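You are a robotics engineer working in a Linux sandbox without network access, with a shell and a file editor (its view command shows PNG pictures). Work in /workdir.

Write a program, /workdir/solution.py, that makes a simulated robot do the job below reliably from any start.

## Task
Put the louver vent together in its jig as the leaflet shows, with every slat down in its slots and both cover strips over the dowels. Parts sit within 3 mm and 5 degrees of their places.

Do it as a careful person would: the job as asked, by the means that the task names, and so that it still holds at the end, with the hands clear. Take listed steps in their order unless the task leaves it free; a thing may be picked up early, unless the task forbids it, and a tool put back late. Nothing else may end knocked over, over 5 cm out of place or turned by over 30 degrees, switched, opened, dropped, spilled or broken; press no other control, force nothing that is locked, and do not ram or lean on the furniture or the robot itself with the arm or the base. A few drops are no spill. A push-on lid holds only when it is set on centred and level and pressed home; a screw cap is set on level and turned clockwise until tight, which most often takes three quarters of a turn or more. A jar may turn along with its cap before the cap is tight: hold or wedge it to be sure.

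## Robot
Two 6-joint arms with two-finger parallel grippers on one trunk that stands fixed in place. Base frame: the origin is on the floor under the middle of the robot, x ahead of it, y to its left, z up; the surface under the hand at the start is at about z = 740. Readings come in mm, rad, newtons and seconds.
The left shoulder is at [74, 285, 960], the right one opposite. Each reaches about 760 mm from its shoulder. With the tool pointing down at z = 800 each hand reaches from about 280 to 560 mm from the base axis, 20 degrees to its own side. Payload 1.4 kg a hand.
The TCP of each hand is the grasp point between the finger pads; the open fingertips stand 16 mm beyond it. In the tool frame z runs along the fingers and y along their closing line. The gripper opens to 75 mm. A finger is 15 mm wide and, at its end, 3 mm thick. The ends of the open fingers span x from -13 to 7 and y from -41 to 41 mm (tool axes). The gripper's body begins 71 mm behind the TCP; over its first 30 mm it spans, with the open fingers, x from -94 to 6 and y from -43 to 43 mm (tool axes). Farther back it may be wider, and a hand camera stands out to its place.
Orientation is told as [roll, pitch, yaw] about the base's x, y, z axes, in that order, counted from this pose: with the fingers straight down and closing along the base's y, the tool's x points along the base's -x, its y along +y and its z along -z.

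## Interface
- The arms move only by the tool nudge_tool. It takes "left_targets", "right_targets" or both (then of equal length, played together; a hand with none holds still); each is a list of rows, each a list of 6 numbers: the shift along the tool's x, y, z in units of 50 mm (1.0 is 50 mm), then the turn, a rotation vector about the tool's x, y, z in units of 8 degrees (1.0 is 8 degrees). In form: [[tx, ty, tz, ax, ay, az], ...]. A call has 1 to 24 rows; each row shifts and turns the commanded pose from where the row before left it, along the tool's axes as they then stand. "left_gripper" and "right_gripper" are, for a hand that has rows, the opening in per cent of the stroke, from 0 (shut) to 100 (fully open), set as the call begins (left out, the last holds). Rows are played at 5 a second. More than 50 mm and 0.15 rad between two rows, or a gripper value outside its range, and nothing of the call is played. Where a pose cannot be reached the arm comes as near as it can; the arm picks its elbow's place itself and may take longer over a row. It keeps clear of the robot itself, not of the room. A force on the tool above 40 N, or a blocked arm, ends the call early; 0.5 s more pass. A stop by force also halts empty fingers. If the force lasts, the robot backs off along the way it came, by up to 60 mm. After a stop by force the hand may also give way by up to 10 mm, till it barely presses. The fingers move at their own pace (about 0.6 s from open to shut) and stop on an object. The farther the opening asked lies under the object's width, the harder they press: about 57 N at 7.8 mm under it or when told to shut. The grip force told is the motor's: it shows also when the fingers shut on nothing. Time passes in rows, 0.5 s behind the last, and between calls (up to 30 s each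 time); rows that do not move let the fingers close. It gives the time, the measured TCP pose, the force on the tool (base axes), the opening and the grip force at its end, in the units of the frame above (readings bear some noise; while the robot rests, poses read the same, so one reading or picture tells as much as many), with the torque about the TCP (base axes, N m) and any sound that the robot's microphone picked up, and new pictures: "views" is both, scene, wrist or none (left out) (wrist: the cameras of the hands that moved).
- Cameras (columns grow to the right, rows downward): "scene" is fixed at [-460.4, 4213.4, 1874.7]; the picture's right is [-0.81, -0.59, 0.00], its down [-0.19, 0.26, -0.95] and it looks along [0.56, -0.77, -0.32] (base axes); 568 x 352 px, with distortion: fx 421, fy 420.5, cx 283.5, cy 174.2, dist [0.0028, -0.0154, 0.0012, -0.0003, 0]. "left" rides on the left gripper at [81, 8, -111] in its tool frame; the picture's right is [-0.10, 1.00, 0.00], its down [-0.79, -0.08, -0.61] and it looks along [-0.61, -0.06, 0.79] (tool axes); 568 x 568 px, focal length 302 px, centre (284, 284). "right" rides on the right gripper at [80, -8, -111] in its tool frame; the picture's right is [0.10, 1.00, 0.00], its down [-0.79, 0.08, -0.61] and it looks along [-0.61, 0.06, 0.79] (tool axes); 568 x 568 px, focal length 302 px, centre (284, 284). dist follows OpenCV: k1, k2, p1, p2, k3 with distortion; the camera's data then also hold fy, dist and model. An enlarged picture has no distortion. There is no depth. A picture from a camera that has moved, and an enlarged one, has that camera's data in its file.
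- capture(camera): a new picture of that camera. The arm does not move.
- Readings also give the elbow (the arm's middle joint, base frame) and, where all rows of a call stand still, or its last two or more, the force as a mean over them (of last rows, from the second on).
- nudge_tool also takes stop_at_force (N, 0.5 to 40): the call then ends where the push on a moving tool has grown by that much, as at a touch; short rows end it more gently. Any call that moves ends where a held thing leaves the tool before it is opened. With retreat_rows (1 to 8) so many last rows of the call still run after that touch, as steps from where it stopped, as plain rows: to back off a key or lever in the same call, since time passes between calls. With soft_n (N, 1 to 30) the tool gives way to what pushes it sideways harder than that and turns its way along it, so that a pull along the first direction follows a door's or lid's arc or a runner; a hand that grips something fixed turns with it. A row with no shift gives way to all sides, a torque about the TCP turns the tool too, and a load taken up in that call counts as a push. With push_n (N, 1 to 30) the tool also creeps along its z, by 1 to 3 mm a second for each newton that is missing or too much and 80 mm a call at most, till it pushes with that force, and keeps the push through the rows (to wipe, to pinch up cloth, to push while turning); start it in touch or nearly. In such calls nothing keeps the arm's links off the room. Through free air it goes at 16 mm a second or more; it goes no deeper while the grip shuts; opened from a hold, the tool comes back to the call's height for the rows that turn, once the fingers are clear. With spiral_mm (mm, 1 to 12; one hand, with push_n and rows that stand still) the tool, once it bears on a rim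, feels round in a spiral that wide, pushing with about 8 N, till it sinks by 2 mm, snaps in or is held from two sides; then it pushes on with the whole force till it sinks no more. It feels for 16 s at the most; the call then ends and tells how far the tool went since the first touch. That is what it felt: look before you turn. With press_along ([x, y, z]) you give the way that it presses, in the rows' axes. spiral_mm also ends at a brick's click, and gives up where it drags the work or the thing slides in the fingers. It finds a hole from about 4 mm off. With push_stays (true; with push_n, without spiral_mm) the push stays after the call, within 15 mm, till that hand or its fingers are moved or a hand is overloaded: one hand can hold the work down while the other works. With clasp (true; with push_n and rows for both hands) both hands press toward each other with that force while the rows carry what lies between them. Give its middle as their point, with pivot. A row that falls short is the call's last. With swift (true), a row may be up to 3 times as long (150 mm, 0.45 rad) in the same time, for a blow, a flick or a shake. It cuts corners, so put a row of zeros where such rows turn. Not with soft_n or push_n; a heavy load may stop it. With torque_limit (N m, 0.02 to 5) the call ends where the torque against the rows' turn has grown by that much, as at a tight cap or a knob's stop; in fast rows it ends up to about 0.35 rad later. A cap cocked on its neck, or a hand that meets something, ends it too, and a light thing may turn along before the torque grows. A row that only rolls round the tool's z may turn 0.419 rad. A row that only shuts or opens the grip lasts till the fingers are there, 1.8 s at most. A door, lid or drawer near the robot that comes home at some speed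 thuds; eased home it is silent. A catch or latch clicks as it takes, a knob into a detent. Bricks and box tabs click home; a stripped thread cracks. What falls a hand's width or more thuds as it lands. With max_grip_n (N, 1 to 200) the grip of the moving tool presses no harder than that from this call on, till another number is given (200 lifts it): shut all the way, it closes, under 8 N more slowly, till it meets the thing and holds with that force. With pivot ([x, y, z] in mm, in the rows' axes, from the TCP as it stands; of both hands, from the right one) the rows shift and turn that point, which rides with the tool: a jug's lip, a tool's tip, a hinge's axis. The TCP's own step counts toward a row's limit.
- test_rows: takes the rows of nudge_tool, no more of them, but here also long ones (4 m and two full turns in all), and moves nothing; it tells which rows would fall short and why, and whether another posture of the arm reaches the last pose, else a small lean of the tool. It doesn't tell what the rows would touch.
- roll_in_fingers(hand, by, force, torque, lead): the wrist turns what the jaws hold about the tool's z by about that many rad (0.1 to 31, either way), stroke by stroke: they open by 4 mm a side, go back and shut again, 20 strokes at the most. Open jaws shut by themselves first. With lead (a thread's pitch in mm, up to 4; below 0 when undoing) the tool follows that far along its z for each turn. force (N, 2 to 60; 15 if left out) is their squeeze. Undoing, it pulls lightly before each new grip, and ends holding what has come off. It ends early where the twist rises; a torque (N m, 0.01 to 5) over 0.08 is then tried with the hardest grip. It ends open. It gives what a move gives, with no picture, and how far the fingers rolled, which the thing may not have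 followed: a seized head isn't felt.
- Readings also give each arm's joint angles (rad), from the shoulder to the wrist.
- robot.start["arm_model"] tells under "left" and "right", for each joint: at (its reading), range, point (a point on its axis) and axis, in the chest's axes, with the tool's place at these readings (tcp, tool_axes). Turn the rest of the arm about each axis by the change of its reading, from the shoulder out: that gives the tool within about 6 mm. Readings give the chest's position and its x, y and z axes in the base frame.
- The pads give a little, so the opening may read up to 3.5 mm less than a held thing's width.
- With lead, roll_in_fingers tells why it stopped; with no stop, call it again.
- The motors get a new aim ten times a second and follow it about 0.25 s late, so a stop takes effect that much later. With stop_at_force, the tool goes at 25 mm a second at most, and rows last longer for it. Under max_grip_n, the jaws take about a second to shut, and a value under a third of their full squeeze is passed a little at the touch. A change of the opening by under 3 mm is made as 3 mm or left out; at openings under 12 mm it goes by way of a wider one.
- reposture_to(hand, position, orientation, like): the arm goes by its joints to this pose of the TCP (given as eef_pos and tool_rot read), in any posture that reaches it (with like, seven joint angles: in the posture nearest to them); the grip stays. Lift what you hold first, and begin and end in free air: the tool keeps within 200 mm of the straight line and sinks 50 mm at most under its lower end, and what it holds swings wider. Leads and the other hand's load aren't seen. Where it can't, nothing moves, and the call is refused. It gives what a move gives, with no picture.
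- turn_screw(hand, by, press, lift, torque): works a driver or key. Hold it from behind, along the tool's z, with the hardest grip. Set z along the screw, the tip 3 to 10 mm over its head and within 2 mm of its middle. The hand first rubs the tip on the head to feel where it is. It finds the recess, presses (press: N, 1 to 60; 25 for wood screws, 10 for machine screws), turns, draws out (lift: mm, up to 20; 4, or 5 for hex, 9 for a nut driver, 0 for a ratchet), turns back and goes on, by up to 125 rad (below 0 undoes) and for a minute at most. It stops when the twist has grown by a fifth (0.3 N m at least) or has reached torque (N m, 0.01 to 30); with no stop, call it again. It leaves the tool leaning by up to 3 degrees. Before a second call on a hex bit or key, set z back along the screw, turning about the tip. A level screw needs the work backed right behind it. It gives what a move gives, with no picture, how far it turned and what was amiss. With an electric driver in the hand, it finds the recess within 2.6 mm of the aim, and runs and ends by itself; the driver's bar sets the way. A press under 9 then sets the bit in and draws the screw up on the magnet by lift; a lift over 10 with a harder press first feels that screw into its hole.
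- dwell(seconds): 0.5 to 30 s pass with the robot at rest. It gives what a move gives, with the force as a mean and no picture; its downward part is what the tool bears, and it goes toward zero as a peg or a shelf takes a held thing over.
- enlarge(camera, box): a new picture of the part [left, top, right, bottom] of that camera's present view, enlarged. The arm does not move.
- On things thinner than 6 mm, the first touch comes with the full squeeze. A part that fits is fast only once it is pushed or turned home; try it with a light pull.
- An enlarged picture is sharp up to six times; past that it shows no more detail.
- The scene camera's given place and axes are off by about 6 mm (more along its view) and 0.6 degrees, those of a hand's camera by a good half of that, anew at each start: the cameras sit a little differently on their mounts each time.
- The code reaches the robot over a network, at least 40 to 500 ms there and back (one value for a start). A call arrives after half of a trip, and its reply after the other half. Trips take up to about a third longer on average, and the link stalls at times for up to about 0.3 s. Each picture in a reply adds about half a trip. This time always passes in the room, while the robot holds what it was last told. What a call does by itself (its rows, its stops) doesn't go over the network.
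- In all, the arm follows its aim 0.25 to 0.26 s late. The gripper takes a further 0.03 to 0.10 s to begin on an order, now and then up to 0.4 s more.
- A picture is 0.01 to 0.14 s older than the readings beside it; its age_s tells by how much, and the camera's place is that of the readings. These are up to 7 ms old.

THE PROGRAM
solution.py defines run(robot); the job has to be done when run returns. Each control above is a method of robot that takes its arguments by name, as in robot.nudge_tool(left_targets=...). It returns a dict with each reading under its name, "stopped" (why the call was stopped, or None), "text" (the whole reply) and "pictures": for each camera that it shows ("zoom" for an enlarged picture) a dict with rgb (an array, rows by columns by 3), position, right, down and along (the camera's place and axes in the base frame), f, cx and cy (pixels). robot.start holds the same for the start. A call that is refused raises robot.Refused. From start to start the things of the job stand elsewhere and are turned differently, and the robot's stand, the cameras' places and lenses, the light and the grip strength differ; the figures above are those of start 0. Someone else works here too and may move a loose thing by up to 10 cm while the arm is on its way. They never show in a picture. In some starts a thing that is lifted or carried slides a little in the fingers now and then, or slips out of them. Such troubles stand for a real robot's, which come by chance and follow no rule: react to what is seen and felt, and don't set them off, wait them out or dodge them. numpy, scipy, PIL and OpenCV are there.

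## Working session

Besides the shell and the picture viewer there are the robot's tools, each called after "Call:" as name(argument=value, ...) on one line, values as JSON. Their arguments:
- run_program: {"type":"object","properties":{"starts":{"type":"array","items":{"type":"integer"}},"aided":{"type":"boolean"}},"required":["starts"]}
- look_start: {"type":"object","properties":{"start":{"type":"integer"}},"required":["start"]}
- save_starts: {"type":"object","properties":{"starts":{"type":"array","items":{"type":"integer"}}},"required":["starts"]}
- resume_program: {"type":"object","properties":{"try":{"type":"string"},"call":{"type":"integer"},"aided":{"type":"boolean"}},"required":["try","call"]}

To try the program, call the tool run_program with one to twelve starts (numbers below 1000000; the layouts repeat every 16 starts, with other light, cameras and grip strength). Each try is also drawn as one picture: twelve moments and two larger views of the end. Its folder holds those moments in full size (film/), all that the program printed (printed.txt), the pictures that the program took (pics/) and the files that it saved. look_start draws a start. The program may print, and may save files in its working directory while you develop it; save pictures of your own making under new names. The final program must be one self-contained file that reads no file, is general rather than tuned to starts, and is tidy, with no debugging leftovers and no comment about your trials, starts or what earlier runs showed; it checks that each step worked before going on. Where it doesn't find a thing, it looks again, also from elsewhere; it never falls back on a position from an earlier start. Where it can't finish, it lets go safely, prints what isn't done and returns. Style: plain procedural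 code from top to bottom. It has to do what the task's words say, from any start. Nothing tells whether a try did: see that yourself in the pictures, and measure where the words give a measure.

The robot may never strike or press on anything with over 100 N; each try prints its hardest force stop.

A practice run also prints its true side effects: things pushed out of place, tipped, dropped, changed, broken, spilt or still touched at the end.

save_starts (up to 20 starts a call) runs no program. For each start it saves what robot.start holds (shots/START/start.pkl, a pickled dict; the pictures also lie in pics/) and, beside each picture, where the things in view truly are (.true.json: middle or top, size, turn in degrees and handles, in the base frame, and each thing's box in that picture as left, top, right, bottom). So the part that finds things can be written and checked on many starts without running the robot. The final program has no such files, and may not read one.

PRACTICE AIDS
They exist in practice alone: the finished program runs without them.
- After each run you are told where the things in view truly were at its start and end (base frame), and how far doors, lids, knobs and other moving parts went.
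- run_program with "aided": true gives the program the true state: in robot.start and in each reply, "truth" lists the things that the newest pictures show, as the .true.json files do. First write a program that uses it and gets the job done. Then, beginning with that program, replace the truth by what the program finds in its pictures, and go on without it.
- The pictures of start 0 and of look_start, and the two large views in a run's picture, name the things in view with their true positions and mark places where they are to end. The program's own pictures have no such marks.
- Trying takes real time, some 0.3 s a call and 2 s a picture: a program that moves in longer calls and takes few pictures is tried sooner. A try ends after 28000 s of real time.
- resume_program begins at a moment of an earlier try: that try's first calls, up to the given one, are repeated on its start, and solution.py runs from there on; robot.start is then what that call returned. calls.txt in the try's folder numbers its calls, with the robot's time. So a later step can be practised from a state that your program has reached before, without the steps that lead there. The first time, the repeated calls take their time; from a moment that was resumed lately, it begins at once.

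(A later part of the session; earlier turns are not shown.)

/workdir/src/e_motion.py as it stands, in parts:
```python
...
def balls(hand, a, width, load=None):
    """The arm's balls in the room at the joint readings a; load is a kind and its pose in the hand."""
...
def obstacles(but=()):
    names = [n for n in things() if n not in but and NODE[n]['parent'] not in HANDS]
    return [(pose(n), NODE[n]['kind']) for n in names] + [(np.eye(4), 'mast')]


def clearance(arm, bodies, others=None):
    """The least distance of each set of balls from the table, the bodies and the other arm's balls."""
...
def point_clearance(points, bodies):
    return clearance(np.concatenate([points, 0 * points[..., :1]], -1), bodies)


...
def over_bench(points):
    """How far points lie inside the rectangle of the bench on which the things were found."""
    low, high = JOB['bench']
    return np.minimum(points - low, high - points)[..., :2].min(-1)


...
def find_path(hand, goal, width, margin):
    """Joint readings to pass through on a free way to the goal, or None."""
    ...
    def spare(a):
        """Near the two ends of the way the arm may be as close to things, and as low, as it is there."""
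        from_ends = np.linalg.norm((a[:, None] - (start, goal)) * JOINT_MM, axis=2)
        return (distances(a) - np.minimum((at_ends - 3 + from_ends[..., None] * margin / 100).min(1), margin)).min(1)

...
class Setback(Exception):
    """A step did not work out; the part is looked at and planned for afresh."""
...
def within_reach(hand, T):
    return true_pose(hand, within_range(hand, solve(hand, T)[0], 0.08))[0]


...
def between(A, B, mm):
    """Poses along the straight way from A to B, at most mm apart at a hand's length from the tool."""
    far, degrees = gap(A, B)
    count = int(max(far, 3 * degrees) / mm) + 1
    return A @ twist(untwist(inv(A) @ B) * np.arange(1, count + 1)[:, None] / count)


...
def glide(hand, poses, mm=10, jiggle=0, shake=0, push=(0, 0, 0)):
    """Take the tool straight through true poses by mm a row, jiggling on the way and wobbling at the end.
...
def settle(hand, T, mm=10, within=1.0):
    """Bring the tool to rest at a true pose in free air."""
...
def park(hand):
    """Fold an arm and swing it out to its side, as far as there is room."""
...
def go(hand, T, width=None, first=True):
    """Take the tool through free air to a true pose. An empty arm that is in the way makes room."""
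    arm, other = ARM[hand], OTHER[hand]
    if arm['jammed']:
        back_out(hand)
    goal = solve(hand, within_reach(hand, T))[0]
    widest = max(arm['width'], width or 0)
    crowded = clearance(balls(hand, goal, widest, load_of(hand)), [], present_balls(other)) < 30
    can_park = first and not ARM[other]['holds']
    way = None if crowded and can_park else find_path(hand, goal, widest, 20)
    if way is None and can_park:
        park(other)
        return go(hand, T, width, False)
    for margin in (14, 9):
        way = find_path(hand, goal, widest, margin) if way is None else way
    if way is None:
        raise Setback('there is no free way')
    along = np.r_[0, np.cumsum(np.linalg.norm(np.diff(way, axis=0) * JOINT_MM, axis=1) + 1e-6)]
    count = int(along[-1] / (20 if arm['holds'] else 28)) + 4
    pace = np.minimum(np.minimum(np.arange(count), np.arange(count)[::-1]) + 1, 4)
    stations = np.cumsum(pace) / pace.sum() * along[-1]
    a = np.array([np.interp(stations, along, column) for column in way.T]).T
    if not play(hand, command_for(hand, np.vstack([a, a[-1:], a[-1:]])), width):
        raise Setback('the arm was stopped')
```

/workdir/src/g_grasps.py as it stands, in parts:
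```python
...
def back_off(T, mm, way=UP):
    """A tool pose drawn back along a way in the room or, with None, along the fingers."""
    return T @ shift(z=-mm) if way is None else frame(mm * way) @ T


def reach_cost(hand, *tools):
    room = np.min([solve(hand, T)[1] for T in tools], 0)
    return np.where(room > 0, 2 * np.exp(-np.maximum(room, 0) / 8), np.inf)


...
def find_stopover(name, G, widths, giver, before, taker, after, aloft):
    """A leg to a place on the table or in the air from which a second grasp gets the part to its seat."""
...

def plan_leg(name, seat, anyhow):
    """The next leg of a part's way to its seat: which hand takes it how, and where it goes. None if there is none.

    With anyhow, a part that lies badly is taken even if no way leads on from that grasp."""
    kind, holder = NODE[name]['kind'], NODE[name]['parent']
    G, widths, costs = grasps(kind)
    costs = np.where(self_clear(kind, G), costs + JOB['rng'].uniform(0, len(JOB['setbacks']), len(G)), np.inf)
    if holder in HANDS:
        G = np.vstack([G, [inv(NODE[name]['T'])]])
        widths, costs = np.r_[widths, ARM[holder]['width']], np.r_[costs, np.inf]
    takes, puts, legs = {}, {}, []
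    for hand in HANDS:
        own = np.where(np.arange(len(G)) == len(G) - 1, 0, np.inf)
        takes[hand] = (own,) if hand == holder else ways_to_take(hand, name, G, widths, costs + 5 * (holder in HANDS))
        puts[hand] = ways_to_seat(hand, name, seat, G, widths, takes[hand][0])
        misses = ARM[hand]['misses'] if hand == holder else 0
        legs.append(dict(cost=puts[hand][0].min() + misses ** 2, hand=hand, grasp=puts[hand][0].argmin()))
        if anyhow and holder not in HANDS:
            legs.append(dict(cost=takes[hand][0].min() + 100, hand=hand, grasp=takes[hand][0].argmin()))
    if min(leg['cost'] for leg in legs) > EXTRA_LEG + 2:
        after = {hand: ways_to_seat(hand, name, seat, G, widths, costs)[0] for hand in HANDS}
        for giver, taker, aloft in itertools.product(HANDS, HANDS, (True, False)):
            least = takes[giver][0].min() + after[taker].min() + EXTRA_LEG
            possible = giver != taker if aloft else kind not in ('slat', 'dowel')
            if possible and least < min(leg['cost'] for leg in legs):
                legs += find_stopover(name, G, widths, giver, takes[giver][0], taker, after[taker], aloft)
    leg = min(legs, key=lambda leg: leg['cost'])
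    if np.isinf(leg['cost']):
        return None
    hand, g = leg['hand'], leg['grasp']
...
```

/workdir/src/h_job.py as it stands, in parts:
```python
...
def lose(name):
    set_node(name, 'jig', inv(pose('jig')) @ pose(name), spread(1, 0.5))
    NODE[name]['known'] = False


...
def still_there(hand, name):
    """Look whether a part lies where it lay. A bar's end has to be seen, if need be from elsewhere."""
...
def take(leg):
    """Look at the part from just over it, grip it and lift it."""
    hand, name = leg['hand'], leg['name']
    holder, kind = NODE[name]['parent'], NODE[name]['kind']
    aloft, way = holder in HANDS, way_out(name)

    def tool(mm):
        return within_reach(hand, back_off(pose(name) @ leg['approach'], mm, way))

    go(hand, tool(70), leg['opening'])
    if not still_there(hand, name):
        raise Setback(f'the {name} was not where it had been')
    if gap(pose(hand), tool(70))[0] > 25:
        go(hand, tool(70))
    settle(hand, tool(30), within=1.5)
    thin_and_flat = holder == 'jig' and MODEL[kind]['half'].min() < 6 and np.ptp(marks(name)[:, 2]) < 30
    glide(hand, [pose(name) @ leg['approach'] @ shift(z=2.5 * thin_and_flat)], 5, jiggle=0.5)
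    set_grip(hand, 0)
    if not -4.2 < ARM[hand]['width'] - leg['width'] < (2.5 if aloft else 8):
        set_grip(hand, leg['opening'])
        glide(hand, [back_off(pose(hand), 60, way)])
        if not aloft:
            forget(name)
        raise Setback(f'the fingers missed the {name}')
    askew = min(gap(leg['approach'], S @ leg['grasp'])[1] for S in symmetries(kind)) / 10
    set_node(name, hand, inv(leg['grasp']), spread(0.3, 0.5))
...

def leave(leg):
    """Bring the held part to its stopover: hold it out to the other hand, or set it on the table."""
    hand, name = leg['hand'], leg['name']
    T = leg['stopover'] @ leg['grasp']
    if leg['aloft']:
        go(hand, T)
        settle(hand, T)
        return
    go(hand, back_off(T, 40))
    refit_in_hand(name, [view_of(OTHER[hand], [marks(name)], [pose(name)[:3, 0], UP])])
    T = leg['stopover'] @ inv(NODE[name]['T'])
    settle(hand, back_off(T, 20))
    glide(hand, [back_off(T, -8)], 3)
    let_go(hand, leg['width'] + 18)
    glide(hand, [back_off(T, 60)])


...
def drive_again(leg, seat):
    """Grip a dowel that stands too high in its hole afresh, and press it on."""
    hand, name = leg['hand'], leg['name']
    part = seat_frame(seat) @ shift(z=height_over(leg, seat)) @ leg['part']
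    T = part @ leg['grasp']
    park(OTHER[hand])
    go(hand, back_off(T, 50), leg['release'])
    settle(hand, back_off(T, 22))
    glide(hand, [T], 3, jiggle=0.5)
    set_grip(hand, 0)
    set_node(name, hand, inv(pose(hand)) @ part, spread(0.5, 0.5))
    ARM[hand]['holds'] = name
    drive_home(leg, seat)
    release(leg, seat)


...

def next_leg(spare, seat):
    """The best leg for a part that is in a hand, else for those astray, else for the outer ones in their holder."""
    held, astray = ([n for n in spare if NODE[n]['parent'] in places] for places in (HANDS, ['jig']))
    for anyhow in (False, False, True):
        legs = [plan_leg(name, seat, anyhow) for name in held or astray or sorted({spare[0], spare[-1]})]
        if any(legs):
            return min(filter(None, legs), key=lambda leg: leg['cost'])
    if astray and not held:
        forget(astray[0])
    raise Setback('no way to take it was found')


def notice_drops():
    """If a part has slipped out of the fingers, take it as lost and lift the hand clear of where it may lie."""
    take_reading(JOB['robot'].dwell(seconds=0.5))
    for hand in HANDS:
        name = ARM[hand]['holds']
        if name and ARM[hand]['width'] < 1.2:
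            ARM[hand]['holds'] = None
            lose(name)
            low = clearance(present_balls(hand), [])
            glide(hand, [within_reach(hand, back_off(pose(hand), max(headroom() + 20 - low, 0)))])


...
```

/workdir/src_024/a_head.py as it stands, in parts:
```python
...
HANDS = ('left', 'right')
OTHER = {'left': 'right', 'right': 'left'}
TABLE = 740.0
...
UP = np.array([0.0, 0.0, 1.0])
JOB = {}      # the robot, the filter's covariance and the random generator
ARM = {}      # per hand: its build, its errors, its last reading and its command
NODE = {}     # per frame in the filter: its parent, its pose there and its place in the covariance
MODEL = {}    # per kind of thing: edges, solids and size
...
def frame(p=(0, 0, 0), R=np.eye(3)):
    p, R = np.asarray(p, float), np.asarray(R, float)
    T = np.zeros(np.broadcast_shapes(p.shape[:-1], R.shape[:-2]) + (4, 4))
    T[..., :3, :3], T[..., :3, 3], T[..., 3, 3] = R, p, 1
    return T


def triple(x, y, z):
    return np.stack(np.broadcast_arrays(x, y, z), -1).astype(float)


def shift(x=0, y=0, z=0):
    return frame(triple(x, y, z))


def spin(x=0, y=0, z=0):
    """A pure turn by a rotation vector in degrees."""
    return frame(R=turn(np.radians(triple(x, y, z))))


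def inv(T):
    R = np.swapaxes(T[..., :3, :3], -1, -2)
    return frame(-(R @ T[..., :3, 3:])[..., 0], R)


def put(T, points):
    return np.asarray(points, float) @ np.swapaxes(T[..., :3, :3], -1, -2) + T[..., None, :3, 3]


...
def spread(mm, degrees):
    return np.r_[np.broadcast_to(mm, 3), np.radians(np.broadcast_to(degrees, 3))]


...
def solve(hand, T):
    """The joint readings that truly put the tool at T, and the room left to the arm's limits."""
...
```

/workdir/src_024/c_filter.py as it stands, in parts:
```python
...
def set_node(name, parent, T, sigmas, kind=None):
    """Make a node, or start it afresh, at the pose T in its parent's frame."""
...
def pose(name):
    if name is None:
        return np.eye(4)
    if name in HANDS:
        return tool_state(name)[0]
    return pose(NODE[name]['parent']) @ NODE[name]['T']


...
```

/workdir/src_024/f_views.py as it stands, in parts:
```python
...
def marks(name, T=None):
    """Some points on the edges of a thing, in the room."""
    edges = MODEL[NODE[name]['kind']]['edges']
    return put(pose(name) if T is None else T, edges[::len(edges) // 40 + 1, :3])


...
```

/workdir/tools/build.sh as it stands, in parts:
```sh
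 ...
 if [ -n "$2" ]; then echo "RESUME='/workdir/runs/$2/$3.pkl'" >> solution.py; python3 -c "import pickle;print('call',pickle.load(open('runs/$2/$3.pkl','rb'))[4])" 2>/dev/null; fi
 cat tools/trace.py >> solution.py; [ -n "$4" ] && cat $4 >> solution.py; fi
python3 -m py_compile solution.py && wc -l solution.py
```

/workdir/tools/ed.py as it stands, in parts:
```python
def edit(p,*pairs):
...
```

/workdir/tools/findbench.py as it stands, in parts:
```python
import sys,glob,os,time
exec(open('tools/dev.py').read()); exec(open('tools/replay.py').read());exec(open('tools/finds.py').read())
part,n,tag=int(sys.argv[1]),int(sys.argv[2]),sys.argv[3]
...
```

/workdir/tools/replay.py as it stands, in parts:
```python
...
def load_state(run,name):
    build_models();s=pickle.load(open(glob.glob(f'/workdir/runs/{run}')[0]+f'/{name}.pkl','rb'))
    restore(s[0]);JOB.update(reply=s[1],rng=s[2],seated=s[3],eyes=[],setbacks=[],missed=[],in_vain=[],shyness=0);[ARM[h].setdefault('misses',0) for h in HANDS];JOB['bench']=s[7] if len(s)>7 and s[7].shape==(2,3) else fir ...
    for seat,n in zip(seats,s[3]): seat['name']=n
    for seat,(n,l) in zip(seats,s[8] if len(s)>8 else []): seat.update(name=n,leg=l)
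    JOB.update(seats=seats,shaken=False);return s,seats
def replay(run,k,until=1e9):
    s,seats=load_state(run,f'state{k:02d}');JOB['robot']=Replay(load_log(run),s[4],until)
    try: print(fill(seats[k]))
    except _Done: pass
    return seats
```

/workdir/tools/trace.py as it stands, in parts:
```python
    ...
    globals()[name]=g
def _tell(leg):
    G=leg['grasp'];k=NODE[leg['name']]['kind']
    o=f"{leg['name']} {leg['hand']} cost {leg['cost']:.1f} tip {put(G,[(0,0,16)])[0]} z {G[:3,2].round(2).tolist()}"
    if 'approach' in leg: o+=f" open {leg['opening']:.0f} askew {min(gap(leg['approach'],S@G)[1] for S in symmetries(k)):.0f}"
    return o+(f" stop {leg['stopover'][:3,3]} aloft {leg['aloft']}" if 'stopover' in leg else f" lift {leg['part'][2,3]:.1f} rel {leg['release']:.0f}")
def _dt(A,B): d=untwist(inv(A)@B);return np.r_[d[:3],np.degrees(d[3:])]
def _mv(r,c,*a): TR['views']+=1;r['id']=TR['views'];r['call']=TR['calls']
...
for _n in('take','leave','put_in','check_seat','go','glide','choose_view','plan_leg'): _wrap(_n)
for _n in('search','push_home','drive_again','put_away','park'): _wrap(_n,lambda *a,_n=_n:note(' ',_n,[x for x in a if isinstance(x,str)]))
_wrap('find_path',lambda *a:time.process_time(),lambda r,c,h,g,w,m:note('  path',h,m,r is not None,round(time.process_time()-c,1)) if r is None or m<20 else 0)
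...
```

```bash
cd /workdir; cat > /tmp/e5.py <<'EOF'
exec(open('/workdir/tools/ed.py').read())
edit('src/e_motion.py',("find_path(hand, goal, widest, 20)","find_path(hand, goal, widest, 26)"),("for margin in (14, 9):","for margin in (16, 9):"))
edit('tools/trace.py',("or m<20","or m<26"),("'put_away','park')","'put_away','park','drag')"))
edit('src/g_grasps.py',
("""def plan_leg(name, seat, anyhow):
""",'''def plan_drag(name):
    """Where the shut fingertips of which hand press on a part, their way, and where the part trails to; or None."""
    rng, count, T, bodies = JOB['rng'], 30000, pose(name), obstacles([name])
    half, best = MODEL[NODE[name]['kind']]['half'], (np.inf, None)
    along, length = rng.uniform(-1, 1, count) * (half[0] - 14), rng.uniform(60, 260, count)
    aside, yaw, roll = rng.uniform(-1, 1, (3, count)) * [[100], [180], [180]]
    touch = frame(put(T, triple(along, 0, 0)) + UP * (half[1:] @ np.abs(T[2, 1:3])))
    R = spin(z=yaw) @ spin(y=rng.uniform(120, 180, count)) @ spin(z=roll)
    tools = shift(z=7 * np.abs(R[:, 2, 0])) @ touch @ R @ shift(0.7, 0, -16)
    heading = np.degrees(np.arctan2(T[1, 0], T[0, 0])) + 180 * (along < 0) + aside
    gone = np.outer(np.linspace(0, 1, 6), length)
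    moves = frame(gone[..., None] * spin(z=heading)[:, :3, 0])
    lag = np.tan(np.radians(aside / 2)) * np.exp(-gone * np.abs(along) / (along ** 2 + half[0] ** 2 / 3))
    parts = moves @ touch @ spin(z=aside - 2 * np.degrees(np.arctan(lag))) @ inv(touch) @ T
    ends, outline = (moves[-1] @ touch)[:, :3, 3], marks(name, np.eye(4))[::2]
    for hand in HANDS:
        costs = reach_cost(hand, tools, back_off(tools, 40), moves[-1] @ tools) + length / 200 + 3 * R[:, 2, 2]
        costs += np.abs(np.linalg.norm((ends - ARM[hand]['base'])[:, :2], axis=1) - 400) / 40
        k = np.flatnonzero((costs < np.inf) & (over_bench(parts[-1, :, :3, 3]) > 10))[:1500]
        room = point_clearance(put(parts[:, k], outline) + 4 * UP, bodies)
        k = k[room.min(0) > np.minimum(room[0], 3) - 1.5]
        k = k[clearance(balls(hand, solve(hand, moves[:, k] @ tools[k])[0], 0), bodies).min(0) > 1]
        costs[k] -= np.minimum(point_clearance(put(parts[-1, k], outline) + 25 * UP, bodies), 25) / 4
        if len(k) and costs[k].min() < best[0]:
            k = k[costs[k].argmin()]
            best = costs[k], (hand, inv(T) @ tools[k], moves[-1, k], parts[-1, k])
    return best[1]


def plan_leg(name, seat, anyhow):
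'''))
edit('src/h_job.py',
("""def leave(leg):
""",'''def drag(name, hand, touch, move, goal):
    """Draw a part that cannot be gripped where it lies to a better place, with the shut fingertips on it."""
    go(hand, back_off(pose(name) @ touch, 50), 0)
    if still_there(hand, name):
        T = pose(name) @ touch
        go(hand, back_off(T, 40))
        settle(hand, back_off(T, 18), within=1.5)
        glide(hand, [T], 3, jiggle=0.5)
        glide(hand, [T, *between(T, move @ T, 40)], 5, push=-4 * UP)
        set_node(name, 'jig', inv(pose('jig')) @ goal, spread(1, 0.5))
        lose(name)
        glide(hand, [within_reach(hand, back_off(pose(hand), 70))])


def leave(leg):
'''),
(("def next_leg(spare, seat):","def notice_drops"),'''def next_leg(spare, seat):
    """The best leg for a part that is in a hand, else for those astray, else for the outer ones in their holder."""
    held, astray = ([n for n in spare if NODE[n]['parent'] in places] for places in (HANDS, ['jig']))
    for anyhow in (False, False, True):
        legs = [plan_leg(name, seat, anyhow) for name in held or astray or sorted({spare[0], spare[-1]})]
        if any(legs):
            break
    leg = min(filter(None, legs), key=lambda leg: leg['cost'], default=None)
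    if astray and not held:
        name = leg['name'] if leg else astray[0]
        if not leg or sum(np.linalg.norm(pose(name)[:3, 3] - place) < 40 for place in JOB['in_vain']) % 3 == 2:
            leg = plan_drag(name) or leg
            JOB['in_vain'].append(pose(name)[:3, 3])
        if not leg:
            lose(name)
    if not leg:
        raise Setback('no way to take it was found')
    return leg


'''),
("""        if 'approach' in leg:
            take(leg)
""","""        if 'touch' in leg:
            drag(leg)
        elif 'approach' in leg:
            take(leg)
"""),
("""def drag(name, hand, touch, move, goal):
""","""def drag(leg):
"""),
("""    go(hand, back_off(pose(name) @ touch, 50), 0)
""","""    hand, name = leg['hand'], leg['name']
    go(hand, back_off(pose(name) @ leg['touch'], 50), 0)
"""),
("T = pose(name) @ touch\n","T = pose(name) @ leg['touch']\n"),("between(T, move @ T, 40)","between(T, leg['move'] @ T, 40)"),("@ goal, spread(1, 0.5))","@ leg['goal'], spread(1, 0.5))"))
edit('src/g_grasps.py',
("""    \"\"\"Where the shut fingertips of which hand press on a part, their way, and where the part trails to; or None.\"\"\"
""","""    \"\"\"A leg in which shut fingertips press on a part and draw it, trailing, to a free place. None if there is none.\"\"\"
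"""),
("half, best = MODEL[NODE[name]['kind']]['half'], (np.inf, None)","half, legs = MODEL[NODE[name]['kind']]['half'], []"),
(("        if len(k) and costs[k].min() < best[0]:","def plan_leg"),"""        legs += [dict(cost=costs[n], hand=hand, name=name, touch=inv(T) @ tools[n], move=moves[-1, n], goal=parts[-1, n])
                 for n in k]
    return min(legs, key=lambda leg: leg['cost'], default=None)


"""))
edit('tools/trace.py',("""def _tell(leg):
""","""def _tell(leg):
    if 'touch' in leg: return f"DRAG {leg['name']} {leg['hand']} cost {leg['cost']:.1f} at {put(leg['touch'],[(0,0,16)])[0]} z {(pose(leg['name'])@leg['touch'])[:3,2].round(2).tolist()} by {leg['move'][:3,3]} to {leg['goal'][:3,3]}"
"""))
EOF
python3 /tmp/e5.py; awk 'length>120' src/*.py; ls runs/023_start304/sb* runs/023_start308/sb* runs/023_start307/sb* | tail -50 | tr '\n' ' '; for s in 304 307 308; do grep "no way\|missed" runs/023_start$s/trace.txt | tail -3; done
cat > /tmp/d1.py <<'EOF'
exec(open('tools/dev.py').read()); exec(open('tools/replay.py').read())
import sys
for run,sb,name in [a.split(',') for a in sys.argv[1:]]:
    s,seats=load_state(run,sb);NODE[name]['known']=True;T=pose(name);print(run,name,T[:3,3].round(),T[:3,0],T[:3,2],JOB['bench'].round().ravel())
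    for _ in range(3):
        t=time.time();leg=plan_drag(name)
        if leg: print('  ',leg['hand'],round(leg['cost'],1),put(leg['touch'],[(0,0,16)])[0],(T@leg['touch'])[:3,2],leg['move'][:3,3].round(),leg['goal'][:3,3].round(),leg['goal'][:3,0],round(time.time()-t,1))
        else: print('   none')
EOF
python3 /tmp/d1.py "024_start403,sb1082,strip 2" "024_start409,sb0937,slat 7"  "024_start409,sb0884,slat 7"
```

```text
        legs += [dict(cost=costs[n], hand=hand, name=name, touch=inv(T) @ tools[n], move=moves[-1, n], goal=parts[-1, n])
runs/023_start304/sb0097.pkl runs/023_start304/sb0139.pkl runs/023_start304/sb0148.pkl runs/023_start304/sb0188.pkl runs/023_start304/sb0320.pkl runs/023_start304/sb0333.pkl runs/023_start304/sb0334.pkl runs/023_start304/sb0335.pkl runs/023_start304/sb0336.pkl runs/023_start304/sb0337.pkl runs/023_start304/sb0338.pkl runs/023_start304/sb0339.pkl runs/023_start304/sb0340.pkl runs/023_start304/sb0341.pkl runs/023_start304/sb0342.pkl runs/023_start304/sb0343.pkl runs/023_start304/sb0344.pkl runs/023_start304/sb0345.pkl runs/023_start304/sb0346.pkl runs/023_start304/sb0347.pkl runs/023_start307/sb0066.pkl runs/023_start307/sb0257.pkl runs/023_start307/sb0419.pkl runs/023_start307/sb0605.pkl runs/023_start307/sb0750.pkl runs/023_start307/sb0770.pkl runs/023_start307/sb0771.pkl runs/023_start307/sb0772.pkl runs/023_start307/sb0773.pkl runs/023_start307/sb0774.pkl runs/023_start307/sb0775.pkl runs/023_start307/sb0776.pkl runs/023_start307/sb0777.pkl runs/023_start307/sb0778.pkl runs/023_start307/sb0779.pkl runs/023_start307/sb0780.pkl runs/023_start307/sb0781.pkl runs/023_start307/sb0782.pkl runs/023_start307/sb0783.pkl runs/023_start307/sb0784.pkl runs/023_start308/sb0108.pkl runs/023_start308/sb0189.pkl runs/023_start308/sb0274.pkl runs/023_start308/sb0442.pkl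 [345] SETBACK in next_leg : no way to take it was found
[346] SETBACK in next_leg : no way to take it was found
[347] SETBACK in next_leg : no way to take it was found
[782] SETBACK in next_leg : no way to take it was found
[783] SETBACK in next_leg : no way to take it was found
[784] SETBACK in next_leg : no way to take it was found
024_start403 strip 2 [717. 118. 747.] [0.04 1.   0.  ] [ 0.03  0.   -1.  ] [ 348. -511.  740.  996.  633.  998.]
   left 0.1 [145.21  -0.1   -7.07] [ 0.72 -0.31 -0.62] [-119.  145.    0.] [657. 273. 747.] [-0.37  0.93  0.  ] 1.3
   left 0.7 [146.99   0.48  -7.46] [ 0.54  0.09 -0.84] [-139.   96.    0.] [652. 230. 747.] [-0.46  0.89  0.  ] 1.3
   left -1.3 [126.59   0.07  -7.35] [ 0.76 -0.25 -0.6 ] [-111.  228.    0.] [649. 351. 747.] [-0.31  0.95  0.  ] 1.3
024_start409 slat 7 [ 401. -216.  839.] [0.63 0.75 0.2 ] [-0.78  0.6   0.2 ] [ 229. -532.  740.  875.  562.  999.]
   right -8.8 [32.66 -6.09  1.98] [ 0.01  0.02 -1.  ] [-7. 75.  0.] [ 404. -146.  839.] [0.33 0.92 0.2 ] 2.5
   right -8.8 [ 9.08 -6.66  2.  ] [-0.04  0.15 -0.99] [ 51. -42.  -0.] [ 452. -257.  839.] [0.76 0.62 0.2 ] 2.3
   right -8.8 [28.95 -7.34  2.1 ] [-0.07  0.17 -0.98] [ 3. 68.  0.] [ 410. -152.  839.] [0.42 0.89 0.2 ] 2.3
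024_start409 slat 7 [ 374. -195.  774.] [0.47 0.84 0.26] [-0.87  0.49  0.01] [ 229. -532.  740.  875.  562.  999.]
   right -7.8 [-17.19  -5.41   0.71] [-0.13  0.36 -0.93] [106. -79.   0.] [ 468. -272.  774.] [-0.16  0.95  0.26] 2.2
   right -7.7 [-51.51  -2.94   0.56] [-0.03 -0.02 -1.  ] [137. -83.   0.] [ 458. -281.  774.] [-0.55  0.79  0.26] 2.2
   right -7.5 [-56.57  -3.42   0.57] [-0.03 -0.11 -0.99] [110. -95.   0.] [ 433. -289.  774.] [-0.42  0.87  0.26] 2.2
```

```bash
cd /workdir; cat > /tmp/e6.py <<'EOF'
exec(open('/workdir/tools/ed.py').read())
edit('src/g_grasps.py',
(("        costs[k] -= np.minimum(point_clearance(put(parts[-1, k], outline) + 25","def plan_leg"),"""        costs[k] -= point_clearance(put(parts[-1, k], outline) * (1, 1, 0) + (TABLE + 18) * UP, bodies) / 2
        for n in k:
            legs.append(dict(cost=costs[n], hand=hand, name=name, touch=inv(T) @ tools[n], move=moves[-1, n],
                             goal=parts[-1, n]))
    return min(legs, key=lambda leg: leg['cost'], default=None)


"""))
edit('src/h_job.py',("""    go(hand, back_off(pose(name) @ leg['touch'], 50), 0)
""","""    park(OTHER[hand])
    go(hand, back_off(pose(name) @ leg['touch'], 50), 0)
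"""))
EOF
python3 /tmp/e6.py; awk 'length>120' src/*.py; awk -F'[][]' '$2>=800 && $2<=940' runs/024_start409/trace.txt | cut -c1-190; python3 tools/tm.py 024_start409 slat 880 1045 4;  grep -B3 "no way" runs/023_start304/trace.txt | head -5;grep -B3 "no way" runs/023_start307/trace.txt | head -5
```

```text
[802]   find ['slat 7'] True [('slat 7', [335.0, -231.0, 761.0], -123)] v 185 186
[804]   off [ -34.9 -209.3  148.4 -116.2  -82.8   63.9] F 
[804] LEG slat 7 left cost 15.8 tip [-34.6  -2.3   0. ] z [0.57, 0.82, -0.0] open 56 askew 12 stop [ 322.1 -147.8  872.8] aloft True
[804]   park ['right']
[810]   refit slat 7 True v [188] moved [ 1.3  0.4  1.1 -0.8 -0.1  0.5] tally [28, 29, 9, 11]
[812]   settle l 2 [-0.8 -0.4 -1.5  0.2  0.1 -0.1]
[814]   grip l 0 -> 33.8 51.0N
[817] LEG slat 7 left cost 8.8 tip [-34.6  -2.3   0. ] z [0.57, 0.82, -0.0] stop [ 353.2 -120.3  893. ] aloft True
[820]   settle l 2 [ 0.8  0.2  0.6 -0.   0.1 -0.1]
[821] LEG slat 7 right cost 5.3 tip [-12.1   0.    6. ] z [0.0, 0.0, -1.0] open 26 askew 0 lift 1.5 rel 22
[823]   STOPPED stopped in row 19 (left hand): the held thing left the tool; the commanded pose is now the measured one
[823] SETBACK in go : the arm was stopped
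[825]   off [  20.7   68.7   57.9 -134.4  -23.8  213.4] F 
[825]   search ['slat 7']
[832]   find ['slat 7'] True [('slat 7', [366.0, -191.0, 779.0], 63)] v 189 190
[834]   off [   6.2 -180.5  125.3  -94.9  -28.7   64.1] F 
[834] LEG slat 7 left cost 17.2 tip [56.2 -3.1  0. ] z [-0.57, 0.82, -0.0] open 56 askew 4 stop [ 337.8 -147.7  891.7] aloft True
[834]   park ['right']
[841]   refit slat 7 True v [192] moved [ 1.6  1.4 -0.1 -0.7 -0.3  0.1] tally [44, 50, 11, 14]
[845]   settle l 4 [ 0.8  0.7 -1.5  0.   0.1 -0.1]
[847]   grip l 0 -> 0.0 40.1N
[848]   grip l 56 -> 55.6 0.1N
[849] SETBACK in take : the fingers missed the slat 7
[850]   off [   7.4 -179.9  123.6  -94.5  -27.8   62.1] F 
[850]   search ['slat 7']
[858]   find ['slat 7'] False [] v 193 194
[862]   find ['slat 7'] True [('slat 7', [375.0, -194.0, 776.0], 61)] v 193 195
[864]   off [  11.3 -182.6  126.4  -82.6  -35.5   63.9] F 
[864] LEG slat 7 left cost 16.4 tip [-0.5 -3.2  0. ] z [0.71, 0.71, -0.0] open 56 askew 8 stop [456.  -90.6 910.7] aloft True
[864]   park ['right']
[871]   refit slat 7 True v [197] moved [ 0.1  1.2 -1.   0.1  0.2 -0. ] tally [31, 33, 1, 2]
[875]   refit slat 7 True v [199] moved [-1.6  1.   0.6 -0.5  0.  -0. ] tally [33, 44, 12, 16]
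[880]   settle l 4 [ 1.5 -0.1  0.2  0.   0.2 -0.1]
[882]   STOPPED stopped in row 3 (left hand): the held thing left the tool; the commanded pose is now the measured one
[882]   grip l 0 -> 0.0 39.4N
[883]   grip l 56 -> 56.3 0.0N
[884] SETBACK in take : the fingers missed the slat 7
[885]   off [  10.8 -184.9  124.8  -82.4  -38.    62.8] F 
[885]   search ['slat 7']
[892]   find ['slat 7'] False [] v 200 201
[897]   find ['slat 7'] True [('slat 7', [390.0, -209.0, 774.0], -121)] v 200 202
[899]   off [  23.6 -193.   136.   -64.2  -51.    70.6] F 
[899] LEG slat 7 left cost 19.0 tip [-34.6  -3.2   0. ] z [0.71, 0.71, -0.0] open 56 askew 20 stop [ 350.9 -159.1  891.5] aloft True
[903]   refit slat 7 True v [204] moved [-2.2  0.8  1.1  3.1 -0.1  1.2] tally [36, 51, 6, 12]
[907]   settle l 4 [-0.3  0.8 -1.   0.  -0.2  0.2]
[909]   grip l 0 -> 0.0 40.5N
[910]   grip l 56 -> 56.5 0.1N
[911] SETBACK in take : the fingers missed the slat 7
[912]   off [  25.8 -193.   132.8  -62.3  -49.3   71.1] F 
[912]   search ['slat 7']
[921]   find ['slat 7'] True [('slat 7', [404.0, -216.0, 772.0], -130)] v 205 206
[923]   off [  25.8 -192.7  135.7  -39.9  -64.9   77.6] F 
[923] LEG slat 7 right cost 102.6 tip [10.7 -1.1  0. ] z [0.41, 0.91, -0.0] open 56 askew 0 lift 1.5 rel 0
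[923]   park ['left']
[930]   refit slat 7 True v [208] moved [ 0.4  0.  -0.5 -0.1 -0.2 -0.1] tally [40, 41, 5, 6]
[932]   settle r 2 [-0.4  0.1 -1.7 -0.1 -0.1  0.1]
[934]   grip r 0 -> 34.7 51.3N
[937] SETBACK in next_leg : no way to take it was found
[938] SETBACK in next_leg : no way to take it was found
[939] SETBACK in next_leg : no way to take it was found
[940] SETBACK in next_leg : no way to take it was found
882 louver slat [391.0, -214.0, 774.0, 149.0, 165.0]
909 louver slat [403.0, -223.0, 772.0, 141.0, 165.0]
935 louver slat [402.0, -223.0, 800.0, 141.0, 165.0]
936 louver slat [401.0, -223.0, 840.0, 141.0, 165.0]
942 louver slat [554.0, -232.0, 793.0, 138.0, 179.0]
943 louver slat [555.0, -231.0, 774.0, 138.0, 179.0]
944 louver slat [555.0, -231.0, 744.0, 138.0, 178.0]
956 louver slat [553.0, -230.0, 768.0, 138.0, 180.0]
957 louver slat [552.0, -230.0, 806.0, 138.0, 179.0]
963 louver slat [535.0, -277.0, 793.0, 172.0, 179.0]
964 louver slat [536.0, -279.0, 772.0, 173.0, 179.0]
965 louver slat [538.0, -279.0, 746.0, 173.0, 179.0]
978 louver slat [537.0, -279.0, 810.0, 173.0, 179.0]
984 louver slat [510.0, -279.0, 811.0, 54.0, 177.0]
985 louver slat [525.0, -289.0, 796.0, 22.0, 179.0]
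986 louver slat [525.0, -293.0, 775.0, 22.0, 180.0]
987 louver slat [527.0, -292.0, 746.0, 22.0, 179.0]
998 louver slat [526.0, -291.0, 809.0, 22.0, 180.0]
1004 louver slat [566.0, -326.0, 798.0, 85.0, 180.0]
1005 louver slat [567.0, -326.0, 777.0, 85.0, 180.0]
1006 louver slat [566.0, -326.0, 743.0, 85.0, 180.0]
1031 louver slat [565.0, -327.0, 769.0, 85.0, 180.0]
1032 louver slat [563.0, -327.0, 808.0, 85.0, 180.0]
1038 louver slat [558.0, -356.0, 795.0, 56.0, 177.0]
1039 louver slat [557.0, -356.0, 773.0, 56.0, 177.0]
1040 louver slat [561.0, -355.0, 744.0, 56.0, 177.0]
[322]   search ['dowel 1']
[331]   find ['dowel 1'] True [('dowel 1', [635.0, 48.0, 744.0], 111)] v 73 74
[333]   off [  92.5 -250.    -8.6   71.7 -195.9  -66. ] F 
[333] SETBACK in next_leg : no way to take it was found
[334] SETBACK in next_leg : no way to take it was found
[764]   find ['dowel 2'] False [] v 183 185
[768]   find ['dowel 2'] True [('dowel 2', [642.0, -86.0, 777.0], -91)] v 183 186
[770]   off [228.9  31.9  24.8 228.4 -26.1 -33.1] F 
[770] SETBACK in next_leg : no way to take it was found
[771] SETBACK in next_leg : no way to take it was found
```

```bash
cd /workdir; cat > /tmp/e7.py <<'EOF'
exec(open('/workdir/tools/ed.py').read())
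edit('src/g_grasps.py',
("""    With anyhow, a part that lies badly is taken even if no way leads on from that grasp.\"\"\"
""","""    With anyhow, a part is taken or handed over even if no way is known to lead on from that grasp.\"\"\"
"""),
("""        if anyhow and holder not in HANDS:
            legs.append(dict(cost=takes[hand][0].min() + 100, hand=hand, grasp=takes[hand][0].argmin()))
""","""        if anyhow and holder not in HANDS:
            legs.append(dict(cost=takes[hand][0].min() + 100, hand=hand, grasp=takes[hand][0].argmin()))
        elif anyhow and hand == holder:
            legs += find_stopover(name, G, widths, hand, own, OTHER[hand], costs + 100, True)
"""))
edit('src/h_job.py',
("""    thin_and_flat = holder == 'jig' and MODEL[kind]['half'].min() < 6 and np.ptp(marks(name)[:, 2]) < 30
    glide(hand, [pose(name) @ leg['approach'] @ shift(z=2.5 * thin_and_flat)], 5, jiggle=0.5)
""","""    flat = holder == 'jig' and (leg['width'] > 30 or np.ptp(marks(name)[:, 2]) < 30)
    glide(hand, [pose(name) @ leg['approach'] @ shift(z=2.5 * (flat and kind in ('slat', 'dowel')))], 5, jiggle=0.5)
"""))
EOF
python3 /tmp/e7.py; awk 'length>120' src/*.py; python3 /tmp/d1.py "024_start403,sb1082,strip 2" "024_start409,sb0884,slat 7" "023_start304,sb0333,dowel 1"; python3 tools/tm.py 023_start304 dowel 315 347 3
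cat > /tmp/d2.py <<'EOF'
exec(open('tools/dev.py').read()); exec(open('tools/replay.py').read())
s,seats=load_state('024_start409','sb0937')
for _ in range(3):
    t=time.time();l=next_leg(['slat 7','slat 8'],seats[14]);print(l['hand'],l['cost'],l.get('stopover',np.eye(4))[:3,3],time.time()-t)
EOF
python3 /tmp/d2.py; tools/build.sh None 024_start401 sb0193
```

```text
024_start403 strip 2 [717. 118. 747.] [0.04 1.   0.  ] [ 0.03  0.   -1.  ] [ 348. -511.  740.  996.  633.  998.]
   left 1.6 [152.69   0.09 -11.14] [ 0.62 -0.47 -0.63] [-97. 154.   0.] [671. 279. 747.] [-0.29  0.96  0.  ] 1.4
   left 1.0 [148.72  -0.06  -7.11] [ 0.68 -0.36 -0.63] [-139.  161.    0.] [645. 292. 747.] [-0.41  0.91  0.  ] 1.4
   left -4.7 [126.59   0.07  -7.35] [ 0.76 -0.25 -0.6 ] [-111.  228.    0.] [649. 351. 747.] [-0.31  0.95  0.  ] 1.2
024_start409 slat 7 [ 374. -195.  774.] [0.47 0.84 0.26] [-0.87  0.49  0.01] [ 229. -532.  740.  875.  562.  999.]
   right -9.2 [-9.23 -3.74  0.31] [ 0.06 -0.2  -0.98] [159. -78.   0.] [ 529. -272.  774.] [-0.05  0.97  0.26] 2.5
   right -9.9 [-4.17 -3.03  0.34] [-0.13 -0.03 -0.99] [135. -83.   0.] [ 508. -278.  774.] [0.19 0.95 0.26] 2.6
   right -8.8 [-14.38  -5.17   0.06] [ 0.02  0.36 -0.93] [ 162. -126.    0.] [ 525. -320.  774.] [-0.3   0.92  0.26] 2.6
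023_start304 dowel 1 [635.  48. 744.] [-0.36  0.93  0.01] [-0.   -0.01  1.  ] [ 284. -452.  740.  929.  635.  999.]
   left -5.8 [10.41  0.6   7.58] [ 0.48 -0.29 -0.83] [ -8. 208.   0.] [623. 255. 744.] [-0.04  1.    0.01] 1.5
   left -5.9 [12.95 -0.09  7.81] [ 0.45 -0.3  -0.84] [-2. 76.  0.] [629. 123. 744.] [-0.06  1.    0.01] 1.2
   left -5.9 [14.99  0.08  8.3 ] [ 0.47 -0.3  -0.83] [-10. 226.   0.] [620. 273. 744.] [-0.05  1.    0.01] 1.4
331 dowel [641.0, 47.0, 745.0, -159.0, 90.0]
right 108.80506656311638 [ 397.24 -154.3   899.12] 1.8688724040985107
right 109.10986348626072 [ 392.01 -123.25  873.25] 1.8919565677642822
right 109.14010667985731 [401.72 -48.   868.53] 1.8195085525512695
call 193
2528 solution.py
```

```bash
cd /workdir && wc -l src/*.py && cat tools/build.sh && ls runs | tail -30
```

```text
   213 src/a_head.py
   168 src/b_models.py
   145 src/c_filter.py
   638 src/d_vision.py
   303 src/e_motion.py
   149 src/f_views.py
   285 src/g_grasps.py
   526 src/h_job.py
  2427 total
#!/bin/bash
# build.sh [stop_after|None|clean] [RUN STATE] [extra.py]
cd /workdir; cat src/*.py > solution.py
if [ "$1" != clean ]; then echo "STOP_AFTER=${1:-None}" >> solution.py
 if [ -n "$2" ]; then echo "RESUME='/workdir/runs/$2/$3.pkl'" >> solution.py; python3 -c "import pickle;print('call',pickle.load(open('runs/$2/$3.pkl','rb'))[4])" 2>/dev/null; fi
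 cat tools/trace.py >> solution.py; [ -n "$4" ] && cat $4 >> solution.py; fi
python3 -m py_compile solution.py && wc -l solution.py
022_start217
022_start218
022_start219
022_start220
022_start221
022_start223
023_start304
023_start305
023_start306
023_start307
023_start308
023_start309
023_start311
023_start312
023_start314
023_start317
023_start318
023_start319
024_start400
024_start401
024_start402
024_start403
024_start404
024_start405
024_start406
024_start407
024_start409
024_start410
024_start413
024_start415
```

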